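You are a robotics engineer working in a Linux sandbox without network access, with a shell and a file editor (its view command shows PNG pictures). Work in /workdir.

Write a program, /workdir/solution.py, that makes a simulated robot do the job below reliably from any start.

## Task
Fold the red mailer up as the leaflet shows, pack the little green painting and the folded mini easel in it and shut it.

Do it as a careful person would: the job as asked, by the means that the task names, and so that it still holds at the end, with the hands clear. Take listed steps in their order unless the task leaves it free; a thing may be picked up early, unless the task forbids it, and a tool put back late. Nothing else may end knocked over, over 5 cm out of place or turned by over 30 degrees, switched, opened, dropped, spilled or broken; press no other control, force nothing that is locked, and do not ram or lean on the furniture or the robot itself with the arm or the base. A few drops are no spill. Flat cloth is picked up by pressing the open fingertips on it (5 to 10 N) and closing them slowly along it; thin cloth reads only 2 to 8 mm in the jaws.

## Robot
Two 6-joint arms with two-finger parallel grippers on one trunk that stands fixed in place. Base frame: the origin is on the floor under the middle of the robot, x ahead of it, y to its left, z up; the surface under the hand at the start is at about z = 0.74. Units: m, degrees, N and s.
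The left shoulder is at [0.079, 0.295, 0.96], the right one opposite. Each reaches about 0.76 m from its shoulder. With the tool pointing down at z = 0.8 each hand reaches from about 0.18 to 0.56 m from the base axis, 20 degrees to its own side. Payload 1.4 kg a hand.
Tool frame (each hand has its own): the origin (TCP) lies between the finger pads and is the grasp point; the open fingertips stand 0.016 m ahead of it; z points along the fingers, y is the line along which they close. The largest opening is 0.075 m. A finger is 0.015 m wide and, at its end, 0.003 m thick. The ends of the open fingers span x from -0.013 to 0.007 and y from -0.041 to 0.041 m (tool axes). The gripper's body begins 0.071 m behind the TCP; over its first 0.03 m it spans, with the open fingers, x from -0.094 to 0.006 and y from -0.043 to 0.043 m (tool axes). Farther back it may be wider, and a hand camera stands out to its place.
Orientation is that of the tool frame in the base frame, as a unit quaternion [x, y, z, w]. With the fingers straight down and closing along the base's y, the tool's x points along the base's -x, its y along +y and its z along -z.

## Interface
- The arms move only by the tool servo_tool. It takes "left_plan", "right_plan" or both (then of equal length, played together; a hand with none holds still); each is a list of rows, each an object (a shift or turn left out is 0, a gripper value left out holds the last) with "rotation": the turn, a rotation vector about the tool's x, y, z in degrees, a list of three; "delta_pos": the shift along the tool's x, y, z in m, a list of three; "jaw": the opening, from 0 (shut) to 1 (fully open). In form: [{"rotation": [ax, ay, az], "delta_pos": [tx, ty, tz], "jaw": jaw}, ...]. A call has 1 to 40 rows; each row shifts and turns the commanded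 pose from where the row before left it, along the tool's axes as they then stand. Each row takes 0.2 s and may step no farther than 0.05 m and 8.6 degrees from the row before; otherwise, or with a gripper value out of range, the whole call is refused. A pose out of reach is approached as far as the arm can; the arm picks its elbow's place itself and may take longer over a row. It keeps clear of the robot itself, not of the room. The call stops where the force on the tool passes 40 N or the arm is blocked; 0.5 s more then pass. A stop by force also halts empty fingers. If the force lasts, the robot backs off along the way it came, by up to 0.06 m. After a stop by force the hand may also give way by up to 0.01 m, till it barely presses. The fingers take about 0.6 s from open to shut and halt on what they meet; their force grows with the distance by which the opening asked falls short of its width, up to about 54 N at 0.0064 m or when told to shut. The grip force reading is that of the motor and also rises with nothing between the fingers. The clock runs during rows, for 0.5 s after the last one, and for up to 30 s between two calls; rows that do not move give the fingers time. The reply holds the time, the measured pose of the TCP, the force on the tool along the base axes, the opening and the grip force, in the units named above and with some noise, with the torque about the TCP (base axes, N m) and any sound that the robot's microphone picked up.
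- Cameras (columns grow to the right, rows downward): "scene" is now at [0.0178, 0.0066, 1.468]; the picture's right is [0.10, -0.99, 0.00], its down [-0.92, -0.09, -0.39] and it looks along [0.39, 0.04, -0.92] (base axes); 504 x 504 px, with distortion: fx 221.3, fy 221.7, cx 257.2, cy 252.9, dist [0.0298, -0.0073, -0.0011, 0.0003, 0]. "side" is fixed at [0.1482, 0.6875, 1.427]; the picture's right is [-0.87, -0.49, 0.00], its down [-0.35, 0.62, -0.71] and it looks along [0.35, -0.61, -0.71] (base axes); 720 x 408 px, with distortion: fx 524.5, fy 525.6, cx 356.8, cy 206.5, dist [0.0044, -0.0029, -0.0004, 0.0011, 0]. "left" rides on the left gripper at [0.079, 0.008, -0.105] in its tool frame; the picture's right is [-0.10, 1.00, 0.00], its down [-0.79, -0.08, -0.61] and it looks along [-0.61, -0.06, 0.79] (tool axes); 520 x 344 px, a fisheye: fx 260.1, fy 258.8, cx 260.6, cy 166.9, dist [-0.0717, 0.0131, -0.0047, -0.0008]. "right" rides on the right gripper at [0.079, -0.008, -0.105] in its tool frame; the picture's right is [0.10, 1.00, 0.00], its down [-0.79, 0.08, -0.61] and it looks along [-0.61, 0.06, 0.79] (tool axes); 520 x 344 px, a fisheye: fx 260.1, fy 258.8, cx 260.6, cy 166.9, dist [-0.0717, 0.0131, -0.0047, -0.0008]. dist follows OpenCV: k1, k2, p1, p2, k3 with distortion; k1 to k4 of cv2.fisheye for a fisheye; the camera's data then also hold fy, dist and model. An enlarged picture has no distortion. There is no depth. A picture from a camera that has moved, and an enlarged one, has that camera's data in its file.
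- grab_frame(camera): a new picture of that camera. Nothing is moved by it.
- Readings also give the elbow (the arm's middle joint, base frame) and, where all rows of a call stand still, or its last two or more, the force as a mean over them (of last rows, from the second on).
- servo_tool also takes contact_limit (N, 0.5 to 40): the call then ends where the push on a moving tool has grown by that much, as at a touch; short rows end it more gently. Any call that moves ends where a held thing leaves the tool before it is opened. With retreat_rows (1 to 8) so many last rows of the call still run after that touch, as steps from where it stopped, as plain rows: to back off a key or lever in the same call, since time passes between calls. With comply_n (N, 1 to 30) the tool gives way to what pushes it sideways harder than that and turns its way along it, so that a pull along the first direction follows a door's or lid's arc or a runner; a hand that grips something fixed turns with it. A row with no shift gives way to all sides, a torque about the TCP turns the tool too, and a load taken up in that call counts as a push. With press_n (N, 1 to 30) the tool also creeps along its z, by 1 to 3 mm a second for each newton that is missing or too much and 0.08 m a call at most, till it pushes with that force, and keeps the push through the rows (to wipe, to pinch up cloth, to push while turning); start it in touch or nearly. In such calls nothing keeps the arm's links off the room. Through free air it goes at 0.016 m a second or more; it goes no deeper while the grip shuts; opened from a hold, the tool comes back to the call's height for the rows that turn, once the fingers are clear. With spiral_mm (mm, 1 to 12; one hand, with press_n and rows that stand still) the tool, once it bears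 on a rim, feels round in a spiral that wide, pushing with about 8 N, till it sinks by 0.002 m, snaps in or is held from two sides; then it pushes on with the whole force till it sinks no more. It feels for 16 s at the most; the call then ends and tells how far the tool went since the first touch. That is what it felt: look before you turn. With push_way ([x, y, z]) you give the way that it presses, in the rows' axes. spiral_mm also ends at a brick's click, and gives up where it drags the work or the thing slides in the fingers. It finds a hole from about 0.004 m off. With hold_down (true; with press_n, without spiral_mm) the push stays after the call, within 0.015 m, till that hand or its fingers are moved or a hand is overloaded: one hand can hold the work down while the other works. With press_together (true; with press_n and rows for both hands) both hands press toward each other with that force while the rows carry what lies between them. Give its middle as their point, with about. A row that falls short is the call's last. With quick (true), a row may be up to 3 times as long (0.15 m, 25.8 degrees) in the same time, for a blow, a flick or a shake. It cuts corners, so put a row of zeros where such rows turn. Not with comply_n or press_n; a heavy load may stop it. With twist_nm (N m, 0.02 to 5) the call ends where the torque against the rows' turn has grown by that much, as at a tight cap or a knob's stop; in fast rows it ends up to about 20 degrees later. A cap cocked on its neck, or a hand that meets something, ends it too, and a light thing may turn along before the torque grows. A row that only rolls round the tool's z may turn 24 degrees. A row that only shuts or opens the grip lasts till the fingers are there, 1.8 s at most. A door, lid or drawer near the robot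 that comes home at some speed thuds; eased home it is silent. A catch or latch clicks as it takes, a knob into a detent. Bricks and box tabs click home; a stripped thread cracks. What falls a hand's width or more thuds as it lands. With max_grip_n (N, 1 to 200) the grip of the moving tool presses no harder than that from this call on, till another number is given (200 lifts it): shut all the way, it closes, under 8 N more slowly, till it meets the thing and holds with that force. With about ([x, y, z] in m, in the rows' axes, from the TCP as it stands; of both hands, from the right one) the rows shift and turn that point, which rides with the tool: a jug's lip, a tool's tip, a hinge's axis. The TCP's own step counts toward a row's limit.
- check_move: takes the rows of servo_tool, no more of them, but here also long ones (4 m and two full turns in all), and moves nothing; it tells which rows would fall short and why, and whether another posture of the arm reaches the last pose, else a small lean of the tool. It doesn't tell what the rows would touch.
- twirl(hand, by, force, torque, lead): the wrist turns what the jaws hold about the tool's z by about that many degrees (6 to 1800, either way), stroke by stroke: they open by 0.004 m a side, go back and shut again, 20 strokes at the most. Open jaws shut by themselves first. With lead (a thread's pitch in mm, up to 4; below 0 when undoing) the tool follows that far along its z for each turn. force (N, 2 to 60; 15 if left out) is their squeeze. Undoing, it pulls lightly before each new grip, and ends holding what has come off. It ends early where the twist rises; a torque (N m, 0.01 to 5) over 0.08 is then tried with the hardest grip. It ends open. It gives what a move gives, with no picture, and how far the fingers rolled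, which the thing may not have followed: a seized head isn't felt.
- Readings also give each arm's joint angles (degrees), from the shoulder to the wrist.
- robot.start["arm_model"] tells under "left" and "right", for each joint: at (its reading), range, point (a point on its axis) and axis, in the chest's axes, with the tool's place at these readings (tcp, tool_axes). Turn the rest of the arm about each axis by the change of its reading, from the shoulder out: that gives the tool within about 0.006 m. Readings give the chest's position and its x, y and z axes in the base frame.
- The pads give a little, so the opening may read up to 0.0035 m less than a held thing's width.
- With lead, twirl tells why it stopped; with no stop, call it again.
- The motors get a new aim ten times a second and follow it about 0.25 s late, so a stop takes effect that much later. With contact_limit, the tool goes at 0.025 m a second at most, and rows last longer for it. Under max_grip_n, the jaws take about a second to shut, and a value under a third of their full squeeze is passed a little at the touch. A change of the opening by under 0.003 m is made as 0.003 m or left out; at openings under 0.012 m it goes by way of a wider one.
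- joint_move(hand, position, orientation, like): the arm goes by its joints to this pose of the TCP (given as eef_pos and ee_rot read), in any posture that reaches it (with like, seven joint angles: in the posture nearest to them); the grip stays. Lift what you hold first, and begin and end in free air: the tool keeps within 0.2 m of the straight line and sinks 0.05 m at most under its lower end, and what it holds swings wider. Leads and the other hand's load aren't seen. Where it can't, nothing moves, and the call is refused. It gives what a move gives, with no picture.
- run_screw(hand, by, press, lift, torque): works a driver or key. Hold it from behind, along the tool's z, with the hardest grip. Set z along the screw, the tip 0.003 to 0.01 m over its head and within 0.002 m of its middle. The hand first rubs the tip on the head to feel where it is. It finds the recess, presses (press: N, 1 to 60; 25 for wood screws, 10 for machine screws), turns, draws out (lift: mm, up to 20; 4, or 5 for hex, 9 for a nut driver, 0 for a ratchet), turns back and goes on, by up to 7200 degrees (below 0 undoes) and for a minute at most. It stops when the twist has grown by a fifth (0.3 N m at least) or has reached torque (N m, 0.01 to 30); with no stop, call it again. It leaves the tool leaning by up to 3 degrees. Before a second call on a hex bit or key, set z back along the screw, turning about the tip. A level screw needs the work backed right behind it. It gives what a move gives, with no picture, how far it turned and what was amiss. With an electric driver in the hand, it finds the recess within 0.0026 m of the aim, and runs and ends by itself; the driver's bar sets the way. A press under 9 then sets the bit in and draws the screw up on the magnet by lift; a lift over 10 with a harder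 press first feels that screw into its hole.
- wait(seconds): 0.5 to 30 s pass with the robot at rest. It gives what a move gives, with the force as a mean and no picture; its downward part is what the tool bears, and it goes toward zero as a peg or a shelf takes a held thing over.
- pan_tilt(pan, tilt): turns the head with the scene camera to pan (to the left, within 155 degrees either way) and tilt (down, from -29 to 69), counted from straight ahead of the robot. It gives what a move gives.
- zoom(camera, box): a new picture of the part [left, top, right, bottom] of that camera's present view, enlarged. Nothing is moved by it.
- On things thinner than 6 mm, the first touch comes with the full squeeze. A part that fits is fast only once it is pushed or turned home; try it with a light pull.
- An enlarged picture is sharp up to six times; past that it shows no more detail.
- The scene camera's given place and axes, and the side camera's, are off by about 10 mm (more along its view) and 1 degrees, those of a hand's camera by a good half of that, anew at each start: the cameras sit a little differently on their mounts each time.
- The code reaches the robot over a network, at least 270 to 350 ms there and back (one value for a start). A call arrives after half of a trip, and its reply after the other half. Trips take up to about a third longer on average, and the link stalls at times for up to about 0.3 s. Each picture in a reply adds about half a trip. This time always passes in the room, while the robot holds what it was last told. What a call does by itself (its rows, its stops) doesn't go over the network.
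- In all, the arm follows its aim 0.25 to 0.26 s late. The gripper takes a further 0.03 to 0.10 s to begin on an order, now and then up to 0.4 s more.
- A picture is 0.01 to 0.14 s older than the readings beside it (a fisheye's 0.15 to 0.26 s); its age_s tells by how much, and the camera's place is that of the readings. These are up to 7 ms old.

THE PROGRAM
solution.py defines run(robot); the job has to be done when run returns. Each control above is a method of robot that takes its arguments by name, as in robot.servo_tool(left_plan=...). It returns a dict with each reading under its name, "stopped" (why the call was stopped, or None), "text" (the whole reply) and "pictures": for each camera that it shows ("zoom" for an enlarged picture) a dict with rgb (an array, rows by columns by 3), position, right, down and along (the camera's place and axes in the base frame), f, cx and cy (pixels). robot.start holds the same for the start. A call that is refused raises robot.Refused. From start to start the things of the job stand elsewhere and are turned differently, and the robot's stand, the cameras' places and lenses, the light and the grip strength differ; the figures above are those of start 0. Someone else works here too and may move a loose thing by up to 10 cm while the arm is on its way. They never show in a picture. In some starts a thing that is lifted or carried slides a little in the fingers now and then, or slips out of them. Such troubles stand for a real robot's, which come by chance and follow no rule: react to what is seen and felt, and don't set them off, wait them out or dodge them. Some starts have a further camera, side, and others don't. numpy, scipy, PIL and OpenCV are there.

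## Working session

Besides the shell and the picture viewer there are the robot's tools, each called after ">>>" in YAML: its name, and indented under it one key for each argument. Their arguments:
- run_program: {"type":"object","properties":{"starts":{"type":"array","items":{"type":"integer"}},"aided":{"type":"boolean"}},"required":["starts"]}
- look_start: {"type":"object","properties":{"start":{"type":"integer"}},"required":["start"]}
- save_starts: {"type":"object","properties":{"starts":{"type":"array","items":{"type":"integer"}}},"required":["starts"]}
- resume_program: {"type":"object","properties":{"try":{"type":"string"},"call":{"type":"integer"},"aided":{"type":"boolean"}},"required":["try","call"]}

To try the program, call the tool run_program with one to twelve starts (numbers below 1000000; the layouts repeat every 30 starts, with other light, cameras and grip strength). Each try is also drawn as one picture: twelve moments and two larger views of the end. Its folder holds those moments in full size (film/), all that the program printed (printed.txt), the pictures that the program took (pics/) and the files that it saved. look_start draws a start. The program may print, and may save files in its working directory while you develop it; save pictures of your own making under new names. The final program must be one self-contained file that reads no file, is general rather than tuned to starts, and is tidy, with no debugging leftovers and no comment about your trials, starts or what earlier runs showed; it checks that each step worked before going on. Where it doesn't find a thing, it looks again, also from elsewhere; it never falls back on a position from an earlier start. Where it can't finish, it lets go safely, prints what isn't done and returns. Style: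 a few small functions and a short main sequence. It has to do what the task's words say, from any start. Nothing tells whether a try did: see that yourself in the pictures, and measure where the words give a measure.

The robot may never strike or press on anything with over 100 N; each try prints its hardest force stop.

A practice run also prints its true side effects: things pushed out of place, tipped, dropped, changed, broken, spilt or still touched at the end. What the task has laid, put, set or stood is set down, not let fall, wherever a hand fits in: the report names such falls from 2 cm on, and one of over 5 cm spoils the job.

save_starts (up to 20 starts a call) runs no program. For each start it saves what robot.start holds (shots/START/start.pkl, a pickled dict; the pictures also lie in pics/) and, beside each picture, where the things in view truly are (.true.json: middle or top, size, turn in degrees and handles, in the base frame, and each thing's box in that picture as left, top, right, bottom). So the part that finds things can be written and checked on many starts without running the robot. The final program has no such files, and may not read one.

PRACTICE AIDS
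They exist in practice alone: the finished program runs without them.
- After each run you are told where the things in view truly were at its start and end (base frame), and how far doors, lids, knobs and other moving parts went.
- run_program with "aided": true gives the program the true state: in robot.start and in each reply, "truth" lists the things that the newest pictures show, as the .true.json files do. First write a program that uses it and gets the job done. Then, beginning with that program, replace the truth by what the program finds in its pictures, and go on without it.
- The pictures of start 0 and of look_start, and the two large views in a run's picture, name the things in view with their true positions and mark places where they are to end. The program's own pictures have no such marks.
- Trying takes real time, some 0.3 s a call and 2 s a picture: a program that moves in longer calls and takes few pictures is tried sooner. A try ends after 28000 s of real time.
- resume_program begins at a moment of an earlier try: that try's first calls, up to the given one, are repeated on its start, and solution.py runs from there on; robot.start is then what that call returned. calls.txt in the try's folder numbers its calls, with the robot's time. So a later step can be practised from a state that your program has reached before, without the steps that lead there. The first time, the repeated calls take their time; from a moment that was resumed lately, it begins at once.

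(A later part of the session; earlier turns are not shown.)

```bash
cd /workdir; wc -l src/*.py; cat src/k_crease.py
```

```text
   88 src/a_geo.py
  165 src/b_arm.py
   61 src/c_model.py
  126 src/d_rig.py
   49 src/e_cam.py
  200 src/f_track.py
   56 src/g_items.py
  107 src/h_survey.py
  149 src/i_goods.py
   86 src/j_drag.py
  147 src/k_crease.py
  198 src/l_tray.py
  182 src/m_lid.py
   81 src/n_main.py
 1695 total


# ---------------------------------------------------------------- creasing the blank

U, V = np.eye(3)[:2]


def on(panel, point, **angles):
    """Where a point of a panel is at these angles, given by kind of crease."""
    return apply(folded({name: angles.get(name.split()[-1], 0) for name in CREASES})[panel], point)


def rise(rig, *arms):
    """Take the hands up off the mailer and out to its sides."""
    low = [arm for arm in arms if rig.aim(arm).at[2] < 120]
    if low:
        rig.both({arm: [rig.aim(arm).raised(4)] for arm in low}, pace=7)
        rig.both({arm: [rig.aim(arm).raised(124 - rig.aim(arm).at[2])] for arm in low}, pace=40)
    rig.travel({arm: goal((225, -30, 170), (-0.3, 0, -1), gap=arm.goal.gap) for arm in arms})


def hold_down(rig, arm, u, v, tilt=0):
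    """Pin the blank to the table, with the wrist leant out of the other hand's way."""
    g = goal((u, v, 2), (-0.65, tilt, -1), U)
    rig.go(arm, g.raised(90), g.raised(20), pace=40)
    rig.go(arm, g.raised(3), pace=8)
    rig.press(arm, g, 21)


def lever(crease, along, tilt, angle, radius, lean, inward=0, onward=0, lift=0):
    """Shut fingers with their flat against a panel that stands at `angle` on its crease."""
    pivot, flat = np.array([*PANELS[crease].pivot, lift]), np.array([*PANELS[crease].outward, 0])
    axis = -U if crease == "front" else V
    out, ahead = flat * cos(angle) + UP * sin(angle), UP * cos(angle) - flat * sin(angle)
    at = pivot + along * axis + radius * out + 2 * (flat * cos(lean) - UP * sin(lean))
    return goal(at, tilt * axis - flat * sin(lean) - UP * cos(lean), -axis, onward * ahead - inward * out)


def pry(rig, arm, at, r):
    """Lift a flat panel's edge off the table by the friction of the fingers pushed against it."""
    g = at(0, r + 6, -5)
    rig.go(arm, g.raised(90), g.raised(20), pace=40)
    rig.go(arm, g.raised(5), g.pushing(-7 * UP), at(0, r, -5, 13, -7), pace=5)
    note(rig, 'pre')
    rig.go(arm, *[at(a, r, -5 - 0.4 * a, 10, 1) for a in range(5, 51, 5)], pace=8)
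    note(rig, 'pried')
    rig.go(arm, at(45, r + 15, -8), at(15, r + 15, 10), pace=15)


def fold_back_ear(rig, arm):
    """Lay an ear of the flat back wall right over, so that it springs back to stand upright."""
    at = partial(lever, "right back ear", 78, 0.37)
    keep_in_reach(rig)
    hold_down(rig, rig.other(arm), 25, 78, 0.68)
    pry(rig, arm, at, 52)
    over = [at(a, 40, 25, lift=a / 35) for a in range(20, 181, 20)]
    rig.go(arm, at(4, 60, 25), at(6, 44, 25), *over, at(180, 40, 25, onward=4, lift=5), pace=12)
    rig.go(arm, *[at(a, 40, 25, lift=5) for a in range(160, 59, -25)], pace=25)
    rise(rig, *rig.arms)
    confirm(rig, {arm.name + " back ear": 91}, 0.85)


def curl_side(rig, arm):
    """Bend the end of a side wall up far enough for a finger to get under it."""
    keep_in_reach(rig)
    hold_down(rig, rig.other(arm), 45, 15)
    pry(rig, arm, partial(lever, "right inner", 0, 0), 56.5)
    rise(rig, *rig.arms)
    confirm(rig, {arm.name + " inner": 13}, 0.55)


def curl_front(rig):
    keep_in_reach(rig, FRONT_REACH)
    hold_down(rig, rig.left, *PIN)
    pry(rig, rig.right, partial(lever, "front", *PRY, lift=1), 59)
    rise(rig, *rig.arms)
    confirm(rig, {"front": 20}, 0.5)


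def stand_front(rig):
    """Press the front wall far over and keep it there a while, so that it springs back to stand upright."""
    def pressing(angle):
        g = at(angle, 46, np.interp(angle, (10, 70), (22, 35)), onward=4 * ramp(angle, 20, 60), lift=angle / 35)
        return g.pushing(g.push - 17 * ramp(angle, 132, 152) * UP)

    arm, at = rig.right, partial(lever, "front", 0, 0.55)
    keep_in_reach(rig, FRONT_REACH)
    hold_down(rig, rig.left, 15, 42)
    rig.travel({arm: at(10, 69, 15).raised(90)})
    rig.go(arm, at(10, 69, 15).raised(15), pace=30)
    rig.go(arm, at(10, 69, 15), at(13, 49, 22), *map(pressing, range(30, 131, 20)), pace=12)
    for angle in range(136, 165, 4):
        rig.go(arm, pressing(angle), pace=6)
        _, v, z = rig.tip(arm, (5, 0, 0)) - (0, -56.5, CARD / 2)
        reached = 180 - np.degrees(np.arctan2(z, v))
        note(rig, '%d %.0f' % (angle, reached))
        if reached > 152 or np.linalg.norm(arm.force) > FORCE_CEILING:
            break
    rig.take(rig.robot.wait(seconds=20))
    rig.go(arm, *[at(a, 46, 35, lift=5) for a in range(130, 69, -20)], pace=15)
    note(rig, 'rel')
    rise(rig, *rig.arms)
    require(reached > 145, "the front wall does not fold far enough")
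    rig.angles.update({"front": 92, "left front ear": -38, "right front ear": -38})
    look(rig)


def fold_front_ear(rig, arm):
    """Push an ear of the upright front wall round with one finger, and pinch it to the wall with the other behind."""
    def at(angle):
        out, ahead, early = U * cos(angle) + V * sin(angle), V * cos(angle) - U * sin(angle), ramp(angle, 75, 45)
        spot = (85, -56.5, 25 - 8 * early) + (34 + 3 * early) * out - (2 + 4 * abs(sin(angle))) * ahead
        gap = (spot[1] + np.interp(angle, (95, 125), (64, 57))) * (1 - early)
        return goal(spot, (-1, 0.45 * early, -1), U, 1.5 * ahead * (0 < angle < 150), gap, (0, -gap / 2, 0))

    keep_in_reach(rig, FRONT_REACH)
    hold_down(rig, rig.other(arm), -10, 5, -0.2)
    rig.travel({arm: at(-72).raised(70)})
    rig.go(arm, at(-72), pace=20)
    rig.go(arm, *map(at, range(-45, 46, 15)), pace=12)
    note(rig, 'e45')
    rig.go(arm, *map(at, range(60, 166, 15)), goal((54, -53, 25), (-1, 0, -1), U), pace=12, rest=4)
    note(rig, 'pinched')
    pinched = 3 < arm.gap < 9
    rig.go(arm, *map(at, (165, 135, 105, 75)), at(75).backed(25), at(75).backed(25).raised(60), pace=15)
    note(rig, 'rel')
    rise(rig, *rig.arms)
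    require(pinched, f"the {arm.name} front ear does not fold")
    rig.angles[arm.name + " front ear"] = 95
    look(rig)


def on_ear(angle, inward=0, onward=0, off=0):
    """Shut fingers laid across the edge of an ear of the back wall, which is at `angle`."""
    at = on("right back ear", (124, 105, CARD / 2), back=angle, ear=97)
    out, pitch = unit((at - (0, 56.5, CARD / 2)) * [0, 1, 1]), np.interp(angle, (0, 60), (42, 30))
    return goal(at + off * out, (-cos(pitch), 0.2 * ramp(angle, 40, 80), -sin(pitch)), -UP, onward * np.cross(U, out) - inward * out,
                point=(6, np.interp(angle, (50, 70), (5, -5)), -18))


def draw_back_wall(rig, arm):
    """Stand the back wall up by its ear, and keep it so."""
    first = rig.angles["back"]
    rig.travel({arm: on_ear(first, off=15).raised(70)})
    rig.go(arm, on_ear(first, off=15), pace=30)
    rig.go(arm, on_ear(first, 3), *[on_ear(a, 7.2, 5.6) for a in np.linspace(first, 95, 11)], on_ear(95, 9, 7))
    note(rig, 'drawn')
```

```bash
cd /workdir; cat src/l_tray.py; cat src/n_main.py
```

```text
# ---------------------------------------------------------------- putting up the tray

def front_grip(angle, gap, height=32):
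    slant = max(angle, 78)
    return goal(on("front", (48, -56.5 - height, CARD / 2), front=angle), (-0.5, cos(slant), -sin(slant)), U, gap=gap)


def let_go_front(rig, arm):
    rig.go(arm, front_grip(88, 0), front_grip(88, 12), rest=2)
    rig.go(arm, front_grip(88, 12, 75), pace=12)
    rise(rig, arm)


def ease_back_wall(rig, arm):
    """Move the hand on its ear till the back wall stands just short of upright, clear of the side wall's top."""
    angle = 86
    for _ in range(8):
        rig.go(arm, on_ear(angle, 7.2, 4.5), pace=3)
        confirm(rig, {"back": 89}, 0.85)
        note(rig, 'ease %.0f' % angle)
        excess = rig.angles["back"] - 88
        if abs(excess) < 1.3:
            return
        angle -= np.clip(0.8 * excess, -5, 3)
    raise Failed("the back wall does not stay upright")


def clamp_back_wall(rig, arm):
    """Pinch the back wall's ear with the fingertips on the floor: that keeps the wall up and the mailer in place."""
    def at(z, gap):
        return goal((82, 12, z), (0, sin(40), -cos(40)), gap=gap)

    other = rig.other(arm)
    hold_down(rig, arm, 30, -5, 0.15)
    draw_back_wall(rig, other)
    rig.go(arm, rig.aim(arm).raised(4), pace=7)
    rig.go(arm, rig.aim(arm).raised(85).shifted(-25 * V), pace=25)
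    rig.travel({arm: at(6, 26).backed(95)})
    rig.go(arm, at(16, 26), pace=20)
    rig.go(arm, at(8, 14), at(6, 10), at(6, 10).pushing(-9 * UP), pace=5)
    ease_back_wall(rig, other)
    rig.go(arm, at(6, 0).pushing(-9 * UP), rest=3)
    require(1 < arm.gap < 5, "the back wall's ear is not between the fingers")
    rig.press(arm, at(6, 0), 21)
    note(rig, 'clamped')
    rise(rig, other)
    confirm(rig, {"back": 88}, 0.96)
    note(rig, 'alone')


def side_grip(z, gap, v=-8, pitch=25):
    return goal((85, v, z), (0, sin(pitch), -cos(pitch)), gap=gap)


def push_ears(rig, arm):
    """Push both ears of this side well in, since one that splays out blocks the side wall."""
    def at(u):
        return goal((u, 0, 24), (-cos(50), 0, -sin(50)), -UP, gap=54)

    rig.travel({arm: at(122).raised(70)})
    rig.go(arm, at(122), pace=25)
    rig.go(arm, at(58).pushing(-3 * U), pace=12, rest=2)
    rig.go(arm, at(110), at(130).raised(75), pace=25)


def straddle(u, z, gap, pitch=25, lean=0):
    """Fingers either side of a side wall, the inner one at (u, z)."""
    along = -sin(lean), sin(pitch) * cos(lean), -cos(pitch) * cos(lean)
    return goal((u, -8, z), along, gap=gap, point=(0, gap / 2 + 1, 0))


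def raise_side(rig, arm):
    """Get a finger under a side wall's curled end and swing the whole side upright."""
    def at(angle):
        late = ramp(angle, 35, 90)
        r = 81 + 19 * late
        return straddle(92 + r * cos(angle), r * sin(angle), 50 * late ** 2, 25 * late, 55 - 50 * late)

    under = [straddle(u, z, 0, 0, 55) for u, z in ((232, 2), (203, 2), (192, 12), (176, 14))]
    rig.travel({arm: under[0].raised(90)})
    rig.go(arm, under[0].raised(20), pace=40)
    rig.go(arm, under[0], *[g.pushing(-2 * U) for g in under[1:]], pace=7)
    rig.go(arm, *[at(a).pushing(2 * (UP * cos(a + 20) - U * sin(a + 20))) for a in range(20, 91, 10)])


def raise_rolled_side(rig, arm):
    """Stand up a side that has been rolled before, and has sprung halfway back."""
    def at(u, pitch):
        return straddle(u - 54, 89, FULL_GAP, pitch, 45)

    rig.travel({arm: at(135, 0).backed(70)})
    rig.go(arm, at(135, 0), pace=20)
    rig.go(arm, at(91, 10).pushing(-2 * U), pace=8)


def rolling(angle):
    """One finger on the inner wall, `angle` past upright, and the other outside the outer wall."""
    r = np.interp(angle, (0, 45, 90, 150), (40, 38, 40, 51))
    u = 88.2 - 6.8 * ramp(angle, 0, 90) - r * sin(angle) + 3 * cos(angle)
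    return straddle(u, 60.4 + r * cos(angle) + 3 * sin(angle), 50 if angle <= 90 else 90 - u, 25, 5 * ramp(angle, 165, 120))


def roll_side(rig, arm):
    """Roll the inner wall over the ears, and pinch it to the outer wall."""
    if (arm.name, "side") in rig.worked:
        raise_rolled_side(rig, arm)
    else:
        push_ears(rig, arm)
        raise_side(rig, arm)
        note(rig, 'raised')
        rig.go(arm, *map(rolling, range(15, 91, 15)), pace=12)
    rig.go(arm, *map(rolling, range(105, 151, 15)), pace=12)
    rig.go(arm, straddle(64, 10, 26), straddle(74, 13, 16), straddle(84, 16, 0), rest=4)
    note(rig, 'rolled')
    require(5 < arm.gap < 13, f"the {arm.name} inner wall does not come down")
    rig.worked.add((arm.name, "side"))


def seat_side(rig, arm):
    """Stroke the pinched side wall down till its tabs click into their slots, and press on its top."""
    for squeeze in (7, 7, 12, 7):
        rig.go(arm, side_grip(17, 0).pushing(-(squeeze + 7) * UP))
        rig.grip(arm, 0, squeeze)
        rig.go(arm, rig.aim(arm).shifted(-3 * UP), pace=3)
        note(rig, 'stroke')
        rig.go(arm, side_grip(14, 0))
        rig.grip(arm, 12)
        if "click" in rig.heard:
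            break
        rig.go(arm, side_grip(20, 12))
        rig.grip(arm, 0)
    rig.go(arm, side_grip(14, 24), side_grip(75, 24), pace=15)
    require("click" in rig.heard, f"the tabs of the {arm.name} side wall do not click home")
    rig.go(arm, side_grip(75, 4), pace=15, rest=1)
    rig.go(arm, side_grip(65, 4), pace=6)
    rig.press(arm, side_grip(64, 4), 25, pace=6, rest=2)
    rig.go(arm, side_grip(65, 4), side_grip(80, 4), pace=15)


def fold_side(rig, arm):
    parts = [f"{arm.name} {part}" for part in ("outer", "top", "inner", "front ear", "back ear")]
    rig.heard = ""
    roll_side(rig, arm)
    rig.angles.update(zip(parts, (48, 36, 68)))    # where it springs back to unless its tabs hold
    seat_side(rig, arm)
    rig.angles.update(dict.fromkeys(parts, 90))


def hold_side(rig, arm):
    rig.travel({arm: side_grip(85, 26)})
    rig.go(arm, side_grip(25, 26), side_grip(25, 0), side_grip(25, 0).pushing(-8 * UP), pace=12)
    require(5 < arm.gap < 13, f"the {arm.name} side wall is not between the fingers")


def slide_tray(rig, arm, place):
    """Slide the tray over the table by the side wall that the hand holds."""
    held = rig.aim(arm)
    rig.go(arm, held.pushing(-2 * UP))
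    rig.box = place
    rig.go(arm, held.pushing(-2 * UP), held, pace=12)
    look(rig)


def let_go_side(rig, arm):
    rig.grip(arm, 20)
    rig.go(arm, rig.aim(arm).raised(70), pace=15)
    rise(rig, arm)


def fold_first_side(rig):
    """Stand the back wall up, and lock it and the front wall with the right side wall."""
    keep_in_reach(rig)
    clamp_back_wall(rig, rig.left)
    fold_side(rig, rig.right)


def fold_second_side(rig):
    hold_side(rig, rig.right)
    rig.grip(rig.left, 20)
    rise(rig, rig.left)
    slide_tray(rig, rig.right, work_place(rig, aside=FAR_ASIDE))
    fold_side(rig, rig.left)
    rise(rig, rig.left)
    slide_tray(rig, rig.right, work_place(rig))
    let_go_side(rig, rig.right)
    confirm(rig, {"left outer": 90, "right outer": 90}, 0.9)


def straighten_tray(rig, arm):
    """Slide the tray back to its place by the front wall, if it has strayed."""
    if not lies_at(rig, work_place(rig), 1.6):
        rig.travel({arm: front_grip(90, 30, 110)})
        rig.go(arm, front_grip(90, 30), front_grip(90, 0), pace=12, rest=2)
        slide_tray(rig, arm, work_place(rig))
        let_go_front(rig, arm)
        look(rig)


# ---------------------------------------------------------------- the job

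def let_go(rig):
    """Set down or release whatever the hands hold, and take them away."""
    for arm in sorted(rig.arms, key=lambda arm: -arm.goal.push[2]):
        g = arm.goal
        if g.gap == 0 and arm.gap > 20:
            set_down(rig, arm, g.raised(TABLE + 4 - g.at[2]))
        elif g.at[2] < TABLE + 100 or np.linalg.norm(g.push):
            rig.play({arm: [arm.nearest(g.raised(3), arm.aimed)]}, 7)
            rig.grip(arm, max(g.gap, 24))
            g = arm.goal.backed(70)
            rig.play({arm: [arm.nearest(g.raised(lift), arm.aimed) for lift in (6, 60)]}, 15)
    park(rig, *rig.arms)


def sprung_back(angles):
    """About where the creases that have been folded come to rest when they are let go."""
    rests = {"lid": 50, "flap": 55, "left wing": 103, "right wing": 103}
    if angles["right outer"] < 80:
        rests["back"] = 38
    return {name: min(angles[name], rest) for name, rest in rests.items() if angles[name] > 8}


def attempt(rig, step, *args, tries=5):
    """Do a step, which raises Failed unless it has worked; if so, let go, look again and retry."""
    for _ in range(tries - 1):
        try:
            return step(rig, *args)
        except Failed as complaint:
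            print(f"Trying again: {complaint}.")
        let_go(rig)
        look(rig, sprung_back(rig.angles))
    return step(rig, *args)


def make_room(rig):
    find_blank(rig)
    attempt(rig, calibrate_arms)
    survey_table(rig)
    attempt(rig, put_aside, PAINTING, -480)
    attempt(rig, put_aside, EASEL, -390)
    survey_table(rig)
    attempt(rig, drag_blank, work_place(rig, FRONT_REACH, ASIDE))
    attempt(rig, calibrate_arms)


def fold_tray(rig):
    attempt(rig, curl_front)
    attempt(rig, stand_front)
    for step, arm in product((fold_front_ear, fold_back_ear, curl_side), rig.arms):
        attempt(rig, step, arm)
    attempt(rig, fold_first_side)
    attempt(rig, fold_second_side)


def pack_goods(rig):
    for item in (PAINTING, EASEL):
        attempt(rig, pack, item)


def shut_mailer(rig):
    attempt(rig, shut_lid)


def run(robot):
    rig = Rig(robot)
    undone = ["folding the mailer", "packing the painting and the easel", "shutting the lid"]
    try:
        make_room(rig)
        for stage in (fold_tray, pack_goods, shut_mailer):
            stage(rig)
            undone.pop(0)
    except Failed as complaint:
        print(f"Not done: {', '.join(undone)}, because {complaint}.")
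    try:
        let_go(rig)
    except Failed as complaint:
        print(f"The hands could not be taken away, because {complaint}.")
```

```bash
cd /workdir; cat tmp/k.py; cat dev/h2.py; cat tmp/t.py; cat mk2; cat sv
```

```text
exec(open('dev/v.py').read())
exec(open('dev/kin.py').read())
require=lambda *a:0;ELBOW,ARMS=42,15
log=note=look=lambda *a,**k:0
scan_crease=Rig.hand_view=lambda *a:90
def confirm(rig,e,*a): rig.angles.update(e)
def keep_in_reach(rig,*a): rise(rig,*rig.arms)
ALL=lambda L,R:[(curl_front,),(stand_front,),(fold_first_ear,)]+[(f,a) for a in (R,L) for f in (crease_back_ear,curl_side)]+[(fold_first_side,),(fold_first_side,),(fold_second_side,),(fold_second_side,),(fold_lid,),(fold_lid,),(shut_lid,),(shut_lid,),(let_go,)]
def check(box,seq=ALL,below=0):
    s=Sim();rig=Rig(s);s.attach(rig);L,R=rig.left,rig.right;rig.box=planar(*box,740)
    park(rig,L,R);rise(rig,L,R)
    for f,*a in seq(L,R):
        s.step=f.__name__+(str(a[1]) if len(a)==2 and type(a[1])==int else '')
        try: f(rig,*a)
        except Failed as e: print(s.step,e);s.attach(rig)
    return s.report(below)
if len(sys.argv)>1:
    for b in eval(sys.argv[1]): print(b,check(b))
import sys,os
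FALLBACK=True
_look=look
def look(rig,expected=()):
    tag=sys._getframe(1).f_code.co_name;tag=sys._getframe(2).f_code.co_name if tag=='confirm' else tag
    z=rig.robot.zoom;got=[]
    class P:
        def zoom(s,**k): got.append(z(**k));return got[-1]
    before=rig.box,dict(rig.angles);rob,rig.robot=rig.robot,P();err=None
    try: _look(rig,expected)
    except Failed as e: err=e
    rig.robot=rob;rig.cams={'scene':rig.head}
    rig.looks=getattr(rig,'looks',0)+1;A={};B=None;E=''
    if got[-1].get('truth'):
        B,A,tilt=true_state(rig,got[-1])
        if tag=='calibrate_arms' or not hasattr(rig,'W0'): rig.W0=inverse(rig.correction)@rig.box@inverse(B)
        rig.W=rig.correction@rig.W0
        if tilt is not None:
            B=rig.W@B;D=inverse(B)@rig.box
            if np.abs(D[:2,3]).max()>2.5 or abs(yaw_of(D))>1.6 or tilt>1: E+=' ERR %.0f %.0f y%.0f t%d'%(*D[:2,3],yaw_of(D),tilt)
            if FALLBACK and np.abs(D[:2,3]).max()>5 and tag!='drag_blank': rig.box=B;E+=' FALLBACK'
        E+=''.join(' %s:%.0f/%.0f'%(short(n),rig.angles[n],A[n]) for n in A if abs(A[n]-rig.angles[n])>(3 if n in('front','back') else 12))
    pickle.dump((tag,[g['pictures']['zoom'] for g in got],rig.correction,before,dict(expected),(rig.box,dict(rig.angles)),(B,A)),open('look_%02d.pkl'%rig.looks,'wb'))
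    D=inverse(before[0])@rig.box
    if tag not in('drag_blank','calibrate_arms'): print('#%d'%rig.looks,tag,'%.0f %.0f y%.0f'%(*D[:2,3],yaw_of(D)),'*'*(len(got)>1),' '.join('%s=%.0f'%(short(n),a) for n,a in rig.angles.items() if abs(a-before[1][n])>5),E,'| g %.0f %.0f f %.0f %.0f'%(rig.right.gap,rig.left.gap,FMAX.pop('r',0),FMAX.pop('l',0)))
    if err: raise err
def note(rig,tag,cam=None,**k):
    hs=' '.join('%s%s f%s g%.1f'%(a.name[0].upper(),(rig.tip(a)-rig.aim(a).at).round().astype(int),(rig.box[:3,:3].T@a.force*[a.side,1,1]).round().astype(int),a.gap) for a in rig.arms)
    for c in (cam or '-').split(): r=zoom_at(rig,c,**k) if c=='scene' else rig.robot.wait(seconds=.5) if c=='-' else rig.robot.grab_frame(camera=c)
    A=true_state(rig,r)[1] if r.get('truth') else {}
    print('  ',tag,' '.join('%s=%.0f'%(short(n),A[n]) for n in CREASES if n in A and abs(A[n]-SEEN.get(n,0))>(.9 if n in("front","back") else 3) and not SEEN.update({n:A[n]})),'|',re.sub(r'\[ +','[',re.sub(' +',' ',hs)))
def _saving(f):
    def g(rig,*a):
        try: save(rig,f.__name__)
        except Exception as e: print('save',e)
        return f(rig,*a)
    return g
for _n in ('put_aside','fold_tray','stand_front','fold_first_ear','fold_first_side','fold_second_side','pack_goods','shut_lid','tuck'): globals()[_n]=_saving(globals()[_n])
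import builtins
def print(*a,**k):
    with open('log.txt','a') as f: builtins.print(*a,**k,file=f)
    if a and str(a[0]).startswith(('Trying','Not done','FAILED','The hands')): builtins.print(*a,**k)
pack_goods=shut_mailer=lambda rig:0
attempt.__kwdefaults__['tries']=2
#!/bin/sh
cd /workdir; cat src/*.py dev/harness.py "$@" > solution.py; python3 -c "exec(open('solution.py').read())"
#!/bin/sh
d=$(ls -d /workdir/runs/${1}* | tail -1); echo $d; cat $d/saved.txt | while read a n t; do echo -n "$n:$(grep " $t s wait" $d/calls.txt | cut -d' ' -f1) "; done; echo
```

```bash
cd /workdir; cat src/a_geo.py src/b_arm.py src/c_model.py src/d_rig.py
```

```text
"""Fold the red mailer, pack the painting and the easel in it and shut it.

Lengths are in millimetres and angles in degrees. The mailer's own frame has its origin
under the middle of its base: u runs to its right wall, v to its lid and z up. Hand
motions are written for the right hand in that frame and mirrored for the left one.
"""
import re
from dataclasses import dataclass, replace
from functools import partial
from itertools import product

import cv2
import numpy as np
from scipy.optimize import least_squares
from scipy.spatial import ConvexHull
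from scipy.spatial.transform import Rotation

UP = np.array([0.0, 0.0, 1.0])


class Failed(Exception):
    """A step could not be done."""


def require(condition, complaint):
    if not condition:
        raise Failed(complaint)


# ---------------------------------------------------------------- geometry

def unit(v):
    v = np.asarray(v, float)
    return v / np.linalg.norm(v, axis=-1, keepdims=True).clip(1e-12)


def cos(a):
    return np.cos(np.radians(a))


def sin(a):
    return np.sin(np.radians(a))


def wrap(a, period=360):
    return (a + period / 2) % period - period / 2


def ramp(x, none, full):
    return np.clip((x - none) / (full - none), 0, 1)


def spin(w):
    """Rotation matrix of a rotation vector in degrees."""
    return cv2.Rodrigues(np.radians(np.asarray(w, float)))[0]


def unspin(R):
    return Rotation.from_matrix(R).as_rotvec(degrees=True)


def pose(R=np.eye(3), p=(0, 0, 0)):
    T = np.eye(4)
    T[:3, :3], T[:3, 3] = R, p
    return T


def planar(x, y, yaw, z=0.0):
    return pose(spin(UP * yaw), (x, y, z))


def inverse(T):
    return pose(T[:3, :3].T, -T[:3, :3].T @ T[:3, 3])


def apply(T, points):
    return np.asarray(points, float) @ T[:3, :3].T + T[:3, 3]


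def axes(z, x):
    """Right-handed axes with this z, and x as near to the given one as it can be."""
    z, x = unit(z), np.asarray(x, float)
    x = unit(x - z * (x @ z))
    return np.stack([x, np.cross(z, x), z], 1)


def yaw_of(T):
    return np.degrees(np.arctan2(T[1, 0], T[0, 0]))
# ---------------------------------------------------------------- arms

JOINTS = [0, 1, 3, 4, 5, 6]
STIFFNESS = np.radians([450e3, 330e3, 330e3, 20e3, 18e3, 10e3])    # N mm per degree
FRICTION_LAG = np.array([0.0, 0.25, 0.25, 0.5, 0.5, 0.8])
TIP = np.array([0.0, 0.0, 16.0])
FULL_GAP = 75.0
STAND_EDGE = np.array([150.0, 790.0])


@dataclass
class Goal:
    """A place for the point between the fingertips, and a force to exert at `contact` (tool axes, from there)."""
    at: np.ndarray
    R: np.ndarray
    push: np.ndarray
    gap: float
    contact: tuple = (0, 0, 0)

    def moved(self, T):
        return replace(self, at=apply(T, self.at), R=T[:3, :3] @ self.R, push=T[:3, :3] @ self.push)

    def shifted(self, by):
        return replace(self, at=self.at + by)

    def pushing(self, force):
        return replace(self, push=force)

    def opened(self, gap):
        return replace(self, gap=gap)

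    def raised(self, by):
        return self.shifted(by * UP).pushing(np.zeros(3))

    def backed(self, by):
        return self.shifted(-by * self.R[:, 2]).pushing(np.zeros(3))

    def toward(self, other, t):
        blend = {name: (1 - t) * np.array(getattr(self, name)) + t * np.array(getattr(other, name))
                 for name in ("at", "push", "gap", "contact")}
        return Goal(R=self.R @ spin(t * unspin(self.R.T @ other.R)), **blend)


def goal(at, z=(0, 0, -1), x=(0, -1, 0), push=(0, 0, 0), gap=0.0, point=(0, 0, 0)):
    """Fingers along z, camera toward x, and `point` (tool axes, from the tips) at `at`."""
    R = axes(z, x)
    return Goal(np.asarray(at, float) - R @ np.asarray(point, float), R, np.asarray(push, float), gap, point)


class Arm:
    """Kinematics of one arm, and what is known of the errors in its readings."""

    def __init__(self, name, start):
        model = start["arm_model"][name]
        chest = pose(np.array(start["chest axes"]).T, np.array(start["chest position"]) * 1000)
        self.name, self.side = name, 1 if name == "right" else -1
        self.zero = np.array(model["at"])[JOINTS]
        self.limits = np.array(model["range"])[JOINTS].T
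        self.points = apply(chest, np.array(model["point"])[JOINTS] * 1000)
        self.axes = unit(np.array(model["axis"])[JOINTS]) @ chest[:3, :3].T
        tool = Rotation.from_matrix(np.array(model["tool_axes"]).T).as_matrix()
        self.tool = chest @ pose(tool, np.array(model["tcp"]) * 1000)
        self.offsets, self.shift, self.lag, self.effort = np.zeros(6), np.zeros(3), np.zeros(6), 1.0
        self.read(start)
        self.anchor()
        self.mount = self.given_mount = inverse(self.reading) @ View(start["pictures"][name]).pose

    def bearing(self, point):
        x, y = point[:2] - self.points[0][:2]
        return np.degrees(np.arctan2(y, x))

    def chain(self, q):
        """Tool pose, joint axes and joint points at the joint angles q."""
        R, p, joint_axes, joint_points = np.eye(3), np.zeros(3), [], []
        for axis, point, angle in zip(self.axes, self.points, q - self.zero):
            joint_axes.append(R @ axis)
            joint_points.append(R @ point + p)
            turn = spin(axis * angle)
            p, R = p + R @ (point - turn @ point), R @ turn
        return pose(R, p) @ self.tool, np.array(joint_axes), np.array(joint_points)

    def solve(self, target, q):
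        """Joint angles for a tool pose, from the guess q, and whether they reach it."""
        for _ in range(40):
            T, joint_axes, joint_points = self.chain(q)
            miss = np.r_[target[:3, 3] - T[:3, 3], 3 * unspin(target[:3, :3] @ T[:3, :3].T)]
            if np.abs(miss).max() < 0.03:
                break
            J = np.vstack([np.radians(np.cross(joint_axes, T[:3, 3] - joint_points)).T, 3 * joint_axes.T])
            step = np.linalg.solve(J.T @ J + 0.003 * np.eye(6), J.T @ miss)
            q = np.clip(q + step * min(1, 20 / np.abs(step).max()), *self.limits)
        return q, np.linalg.norm(miss) < 1

    def posture(self, g, guess=(0, 40, 100, 45, 90, 0)):
        """True joint angles that put the fingers at a goal in the base frame."""
        return self.solve(pose(g.R, g.at - g.R @ TIP - self.shift), np.array(guess, float))

    def reaches(self, *goals, bend=37):
        """Whether the arm gets there with its elbow neither straight nor folded, and its camera clear of the robot's stand."""
        for q, reached in map(self.posture, goals):
            clearance = np.linalg.norm(((self.chain(q)[0] @ self.mount)[[0, 2], 3] - STAND_EDGE).clip(0))
            if not reached or np.abs(q - self.limits).min() < 5 or not bend < q[2] < 147 or clearance < 65:
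                return False
        return True

    def read(self, reply):
        R = Rotation.from_quat(reply[self.name + "_ee_rot"]).as_matrix()
        self.reading = pose(R, np.array(reply[self.name + "_eef_pos"]) * 1000)
        self.q = self.solve(self.reading, np.array(reply[self.name + "_joint angles"])[JOINTS])[0]
        self.gap = reply[self.name + "_finger_gap"] * 1000
        self.force, self.moment = np.array(reply[self.name + "_force"]), np.array(reply[self.name + "_moment"]) * 1000

    def true_pose(self, q=None):
        return pose(p=self.shift) @ self.chain((self.q if q is None else q) + self.offsets)[0]

    def anchor(self, gap=FULL_GAP):
        """Take the measured pose as the commanded one, as the robot does after a stop."""
        T = self.true_pose()
        self.command, self.aimed, self.adrift = self.reading, self.q + self.offsets, True
        self.goal = Goal(apply(T, TIP), T[:3, :3], np.zeros(3), gap)

    def row(self, g):
        """The servo row to a nearby goal, allowing for the joints' give and friction."""
        q, reached = self.posture(g, self.aimed)
        if not reached:
            raise Failed(f"the {self.name} hand cannot reach {g.at.round()}")
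        T, joint_axes, joint_points = self.chain(q)
        torque = np.cross(joint_axes, apply(T, TIP + g.contact) - joint_points) @ g.push * self.effort
        self.lag = np.clip(self.lag + 2 * (q - self.aimed), -FRICTION_LAG, FRICTION_LAG)
        sent = np.clip(q + torque / STIFFNESS + self.lag - self.offsets, self.limits[0] + 0.5, self.limits[1] - 0.5)
        command = self.chain(sent)[0]
        step = inverse(self.command) @ command
        self.command, self.aimed, self.goal = command, q, g
        return {"delta_pos": (step[:3, 3] / 1000).tolist(), "rotation": unspin(step[:3, :3]).tolist(),
                "jaw": float(np.clip(g.gap / FULL_GAP, 0, 1))}

    def nearest(self, g, guess):
        """The goal itself, or the nearest to it that the arm can reach."""
        T = pose(p=self.shift) @ self.chain(np.clip(self.posture(g, guess)[0], *(self.limits + [[2], [-2]])))[0]
        return replace(g, at=apply(T, TIP), R=T[:3, :3])

    def detour(self, first, last):
        """Goals from one to another through free air, with the wrist turning the way that it can."""
        start = self.posture(first, self.aimed)[0]
        end, reached = self.posture(last)
        if not reached:
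            raise Failed(f"the {self.name} hand cannot reach {last.at.round()}")
        goals = []
        for t in np.linspace(0, 1, 9)[1:-1]:
            q = start + t * (end - start)
            goals.append(self.nearest(replace(first.toward(last, t), R=self.chain(q)[0][:3, :3]), q))
        return goals + [last]

    def path(self, goals, pace):
        """Goals no farther apart than `pace` along straight lines through the given ones."""
        path, last = [], self.goal
        for g in goals:
            turn = np.linalg.norm(unspin(last.R.T @ g.R))
            length = np.linalg.norm(g.at - last.at) + 1.5 * np.linalg.norm(g.push - last.push)
            n = int(max(length / pace, turn / min(5.5, pace / 2), abs(g.gap - last.gap) / min(20, 2 * pace))) + 1
            path += [last.toward(g, (i + 1) / n) for i in range(n)]
            last = g
        return path


# ---------------------------------------------------------------- the mailer

CARD = 2.8
BLANK_MIDDLE = np.array([0.0, 54.0, 0.0])
GYRATION = 145.0


@dataclass
class Panel:
    """A flat part of the blank: its outline, and the crease that joins it to its parent."""
    parent: str
    pivot: tuple
    outward: tuple
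    outline: np.ndarray


def blank_panels():
    def both_halves(half):
        half = np.array(half, float)
        return np.vstack([half, half[::-1] * [-1, 1]])

    ear = np.array([(85, 59.5), (134, 59.5), (137, 63), (137, 98), (112, 112), (85, 113.5)])
    wing = np.array([(77.5, 117), (92, 122), (106, 134), (117, 148), (127, 165), (127, 201), (77.5, 218)])
    flap = [(72.5, 225), (72.5, 256), (70.8, 264.4), (66.1, 271.6), (58.9, 276.3), (50.5, 278)]
    panels = {
        "base": Panel("", (0, 0), (0, 0), both_halves([(88.2, -56.5), (88.2, 56.5)])),
        "front": Panel("base", (0, -56.5), (0, -1), both_halves([(4, -105.8), (9, -110), (10.5, -115.5), (85, -115.5), (85, -56.5)])),
        "back": Panel("base", (0, 56.5), (0, 1), both_halves([(85, 56.5), (85, 115.7)])),
        "lid": Panel("back", (0, 115.7), (0, 1), both_halves([(77.5, 115.7), (77.5, 225)])),
        "flap": Panel("lid", (0, 225), (0, 1), both_halves(flap)),
    }
    for side, s in (("right", 1), ("left", -1)):
        for name, parent, crease, outline in (
                ("front ear", "front", 85, ear[::-1] * [1, -1]),
                ("back ear", "back", 85, ear),
                ("wing", "lid", 77.5, wing),
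                ("outer", "base", 88.2, [(88.2, -57.3), (147.2, -57.3), (147.2, 57.3), (88.2, 57.3)]),
                ("top", side + " outer", 147.2, [(147.2, -53.5), (154, -53.5), (154, 53.5), (147.2, 53.5)]),
                ("inner", side + " top", 154, [(154, -53.5), (210.5, -50.5), (210.5, 50.5), (154, 53.5)])):
            panels[f"{side} {name}"] = Panel(parent, (s * crease, 0), (s, 0), (np.array(outline) * [s, 1])[::s])
    return panels


PANELS = blank_panels()
CREASES = list(PANELS)[1:]


def hinged(pivot, outward, angle):
    R, pivot = spin(np.array([outward[1], -outward[0], 0]) * angle), np.array([*pivot, CARD / 2])
    return pose(R, pivot - R @ pivot)


def folded(angles):
    """For each panel, the transform from the flat blank to its place at these crease angles.

    The angle of the base tells how far the whole has rocked over onto its back wall."""
    places = {"base": hinged(PANELS["back"].pivot, (0, -1), angles.get("base", 0))}
    for name in CREASES:
        panel = PANELS[name]
        places[name] = places[panel.parent] @ hinged(panel.pivot, panel.outward, angles[name])
    return places
# ---------------------------------------------------------------- moving

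FORCE_CEILING = 30.0


def mirrored(g, side):
    flip, swap = np.array([side, 1, 1]), np.array([1, side, 1])
    return Goal(g.at * flip, g.R * flip[:, None] * swap, g.push * flip, g.gap, g.contact * swap)


class Rig:
    """The robot, and what is known of the mailer: its frame `box` and its crease angles."""

    def __init__(self, robot):
        self.robot = robot
        self.right, self.left = self.arms = [Arm(name, robot.start) for name in ("right", "left")]
        self.box, self.angles = np.eye(4), dict.fromkeys(CREASES, 0.0)
        self.head, self.correction, self.tints = robot.start["pictures"]["scene"], np.eye(4), {}
        self.heard, self.near, self.far, self.worked, self.left_at = "", 0, 0, set(), {}

    def other(self, arm):
        return self.left if arm is self.right else self.right

    def take(self, reply):
        for arm in self.arms:
            arm.read(reply)
        self.heard += reply["text"]
        return reply

    def send(self, paths):
        """Play one call's worth of goals, and return why the robot stopped, if it did."""
        before = {arm: vars(arm).copy() for arm in paths}
        try:
            rows = {arm.name + "_plan": [arm.row(g) for g in path] for arm, path in paths.items()}
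            reply = self.take(self.robot.servo_tool(**rows))
        except (Failed, self.robot.Refused) as error:
            for arm, state in before.items():
                vars(arm).update(state)
            raise Failed(str(error)) from error
        for arm in paths:
            arm.adrift |= "out of reach" in reply["text"]
        short = max(map(float, re.findall(r"short by (\d+\.\d+) m", reply["text"])), default=0)
        return reply["stopped"] or ("a hand cannot get where it should" if short > 0.012 else None)

    def play(self, plans, pace, rest=0, patience=4):
        """Take the arms through their goals (base frame) together, then stand for `rest` rows."""
        paths = {arm: arm.path(goals, pace) for arm, goals in plans.items()}
        length = max(map(len, paths.values())) + rest
        paths = {arm: path + path[-1:] * (length - len(path)) for arm, path in paths.items()}
        for first in range(0, length, 40):
            stop = self.send({arm: path[first:first + 40] for arm, path in paths.items()})
            if stop:
                row = min(first + min(map(int, re.findall(r"row (\d+)", stop)), default=1), length) - 1
                self.regain({arm: paths[arm][row] if arm in paths else arm.goal for arm in self.arms}, stop, patience)
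                self.play({arm: path[row:] for arm, path in paths.items()}, pace, 0, patience - 1)
                return

    def regain(self, goals, stop, patience):
        """Take up the pushes that a stop has ended, more gently, unless a hand has run into something."""
        for arm, g in goals.items():
            arm.anchor(g.gap)
            arm.effort *= 0.8 if "force" in stop and arm.name in stop else 1
        pressing = any(arm.name in stop and np.linalg.norm(g.push) > 5 for arm, g in goals.items())
        require(patience and (pressing or "held thing" in stop), stop)
        self.play({arm: [g] for arm, g in goals.items()}, 12, patience=patience - 1)

    def grip(self, arm, gap, force=200):
        """Move the jaws alone; they keep to this squeeze till the next such call."""
        self.take(self.robot.servo_tool(**{arm.name + "_plan": [{"jaw": gap / FULL_GAP}]}, max_grip_n=force))
        arm.goal = arm.goal.opened(gap)

    def placed(self, arm, goals):
        return [mirrored(g, arm.side).moved(self.box) for g in goals]

    def go(self, arm, *goals, pace=10, rest=0):
        self.play({arm: self.placed(arm, goals)}, pace, rest)

    def both(self, plans, pace=10, rest=0):
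        self.play({arm: self.placed(arm, goals) for arm, goals in plans.items()}, pace, rest)

    def press(self, arm, g, force, pace=8, rest=0):
        """Bear down at a goal with this force, or with less where the robot's limit is near."""
        self.go(arm, g.pushing(g.push - force / 2 * UP), pace=pace)
        spare = (FORCE_CEILING - np.linalg.norm(arm.force)) / 1.2
        self.go(arm, g.pushing(g.push - min(force, force / 2 + spare) * UP), pace=pace, rest=rest)

    def travel(self, ends):
        self.fly({arm: self.placed(arm, [g])[0] for arm, g in ends.items()})

    def fly(self, ends, rest=0):
        """Take the arms through free air to these goals (base frame)."""
        self.play({arm: arm.detour(arm.goal, g) for arm, g in ends.items()}, 40, rest)
        for arm in ends:
            if arm.adrift or np.linalg.norm(apply(arm.true_pose(), TIP) - arm.goal.at) > 6:
                self.reset(arm)

    def reset(self, arm):
        """Send the commanded pose outright, since rows only say how it changes."""
        self.take(self.robot.joint_move(
            hand=arm.name, position=(arm.command[:3, 3] / 1000).tolist(), like=np.insert(arm.q, 2, 0).tolist(),
            orientation=Rotation.from_matrix(arm.command[:3, :3]).as_quat().tolist()))
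        arm.adrift, arm.effort = False, 1.0

    def aim(self, arm):
        """The arm's present goal, in the terms that `go` takes."""
        return mirrored(arm.goal.moved(inverse(self.box)), arm.side)

    def tip(self, arm, point=(0, 0, 0)):
        """Where the fingertips are measured to be, in the terms that `go` takes."""
        point = TIP + np.multiply(point, [1, arm.side, 1])
        return apply(inverse(self.box) @ arm.true_pose(), point) * [arm.side, 1, 1]

    def picture(self, camera):
        return self.robot.grab_frame(camera=camera)["pictures"][camera]

    def overhead(self, centre, half):
        """An enlarged view from the head of a square of the table."""
        corners = View(self.head, self.correction).pixels(level_grid(centre, half, half)).reshape(-1, 2)
        corners = corners.clip(0, self.head["rgb"].shape[1::-1])
        reply = self.robot.zoom(camera="scene", box=[*corners.min(0).tolist(), *corners.max(0).tolist()])
        return View(reply["pictures"]["zoom"], self.correction)

    def hand_view(self, arm):
        view = View(self.picture(arm.name))
        view.pose = arm.true_pose() @ arm.mount
        return view
```

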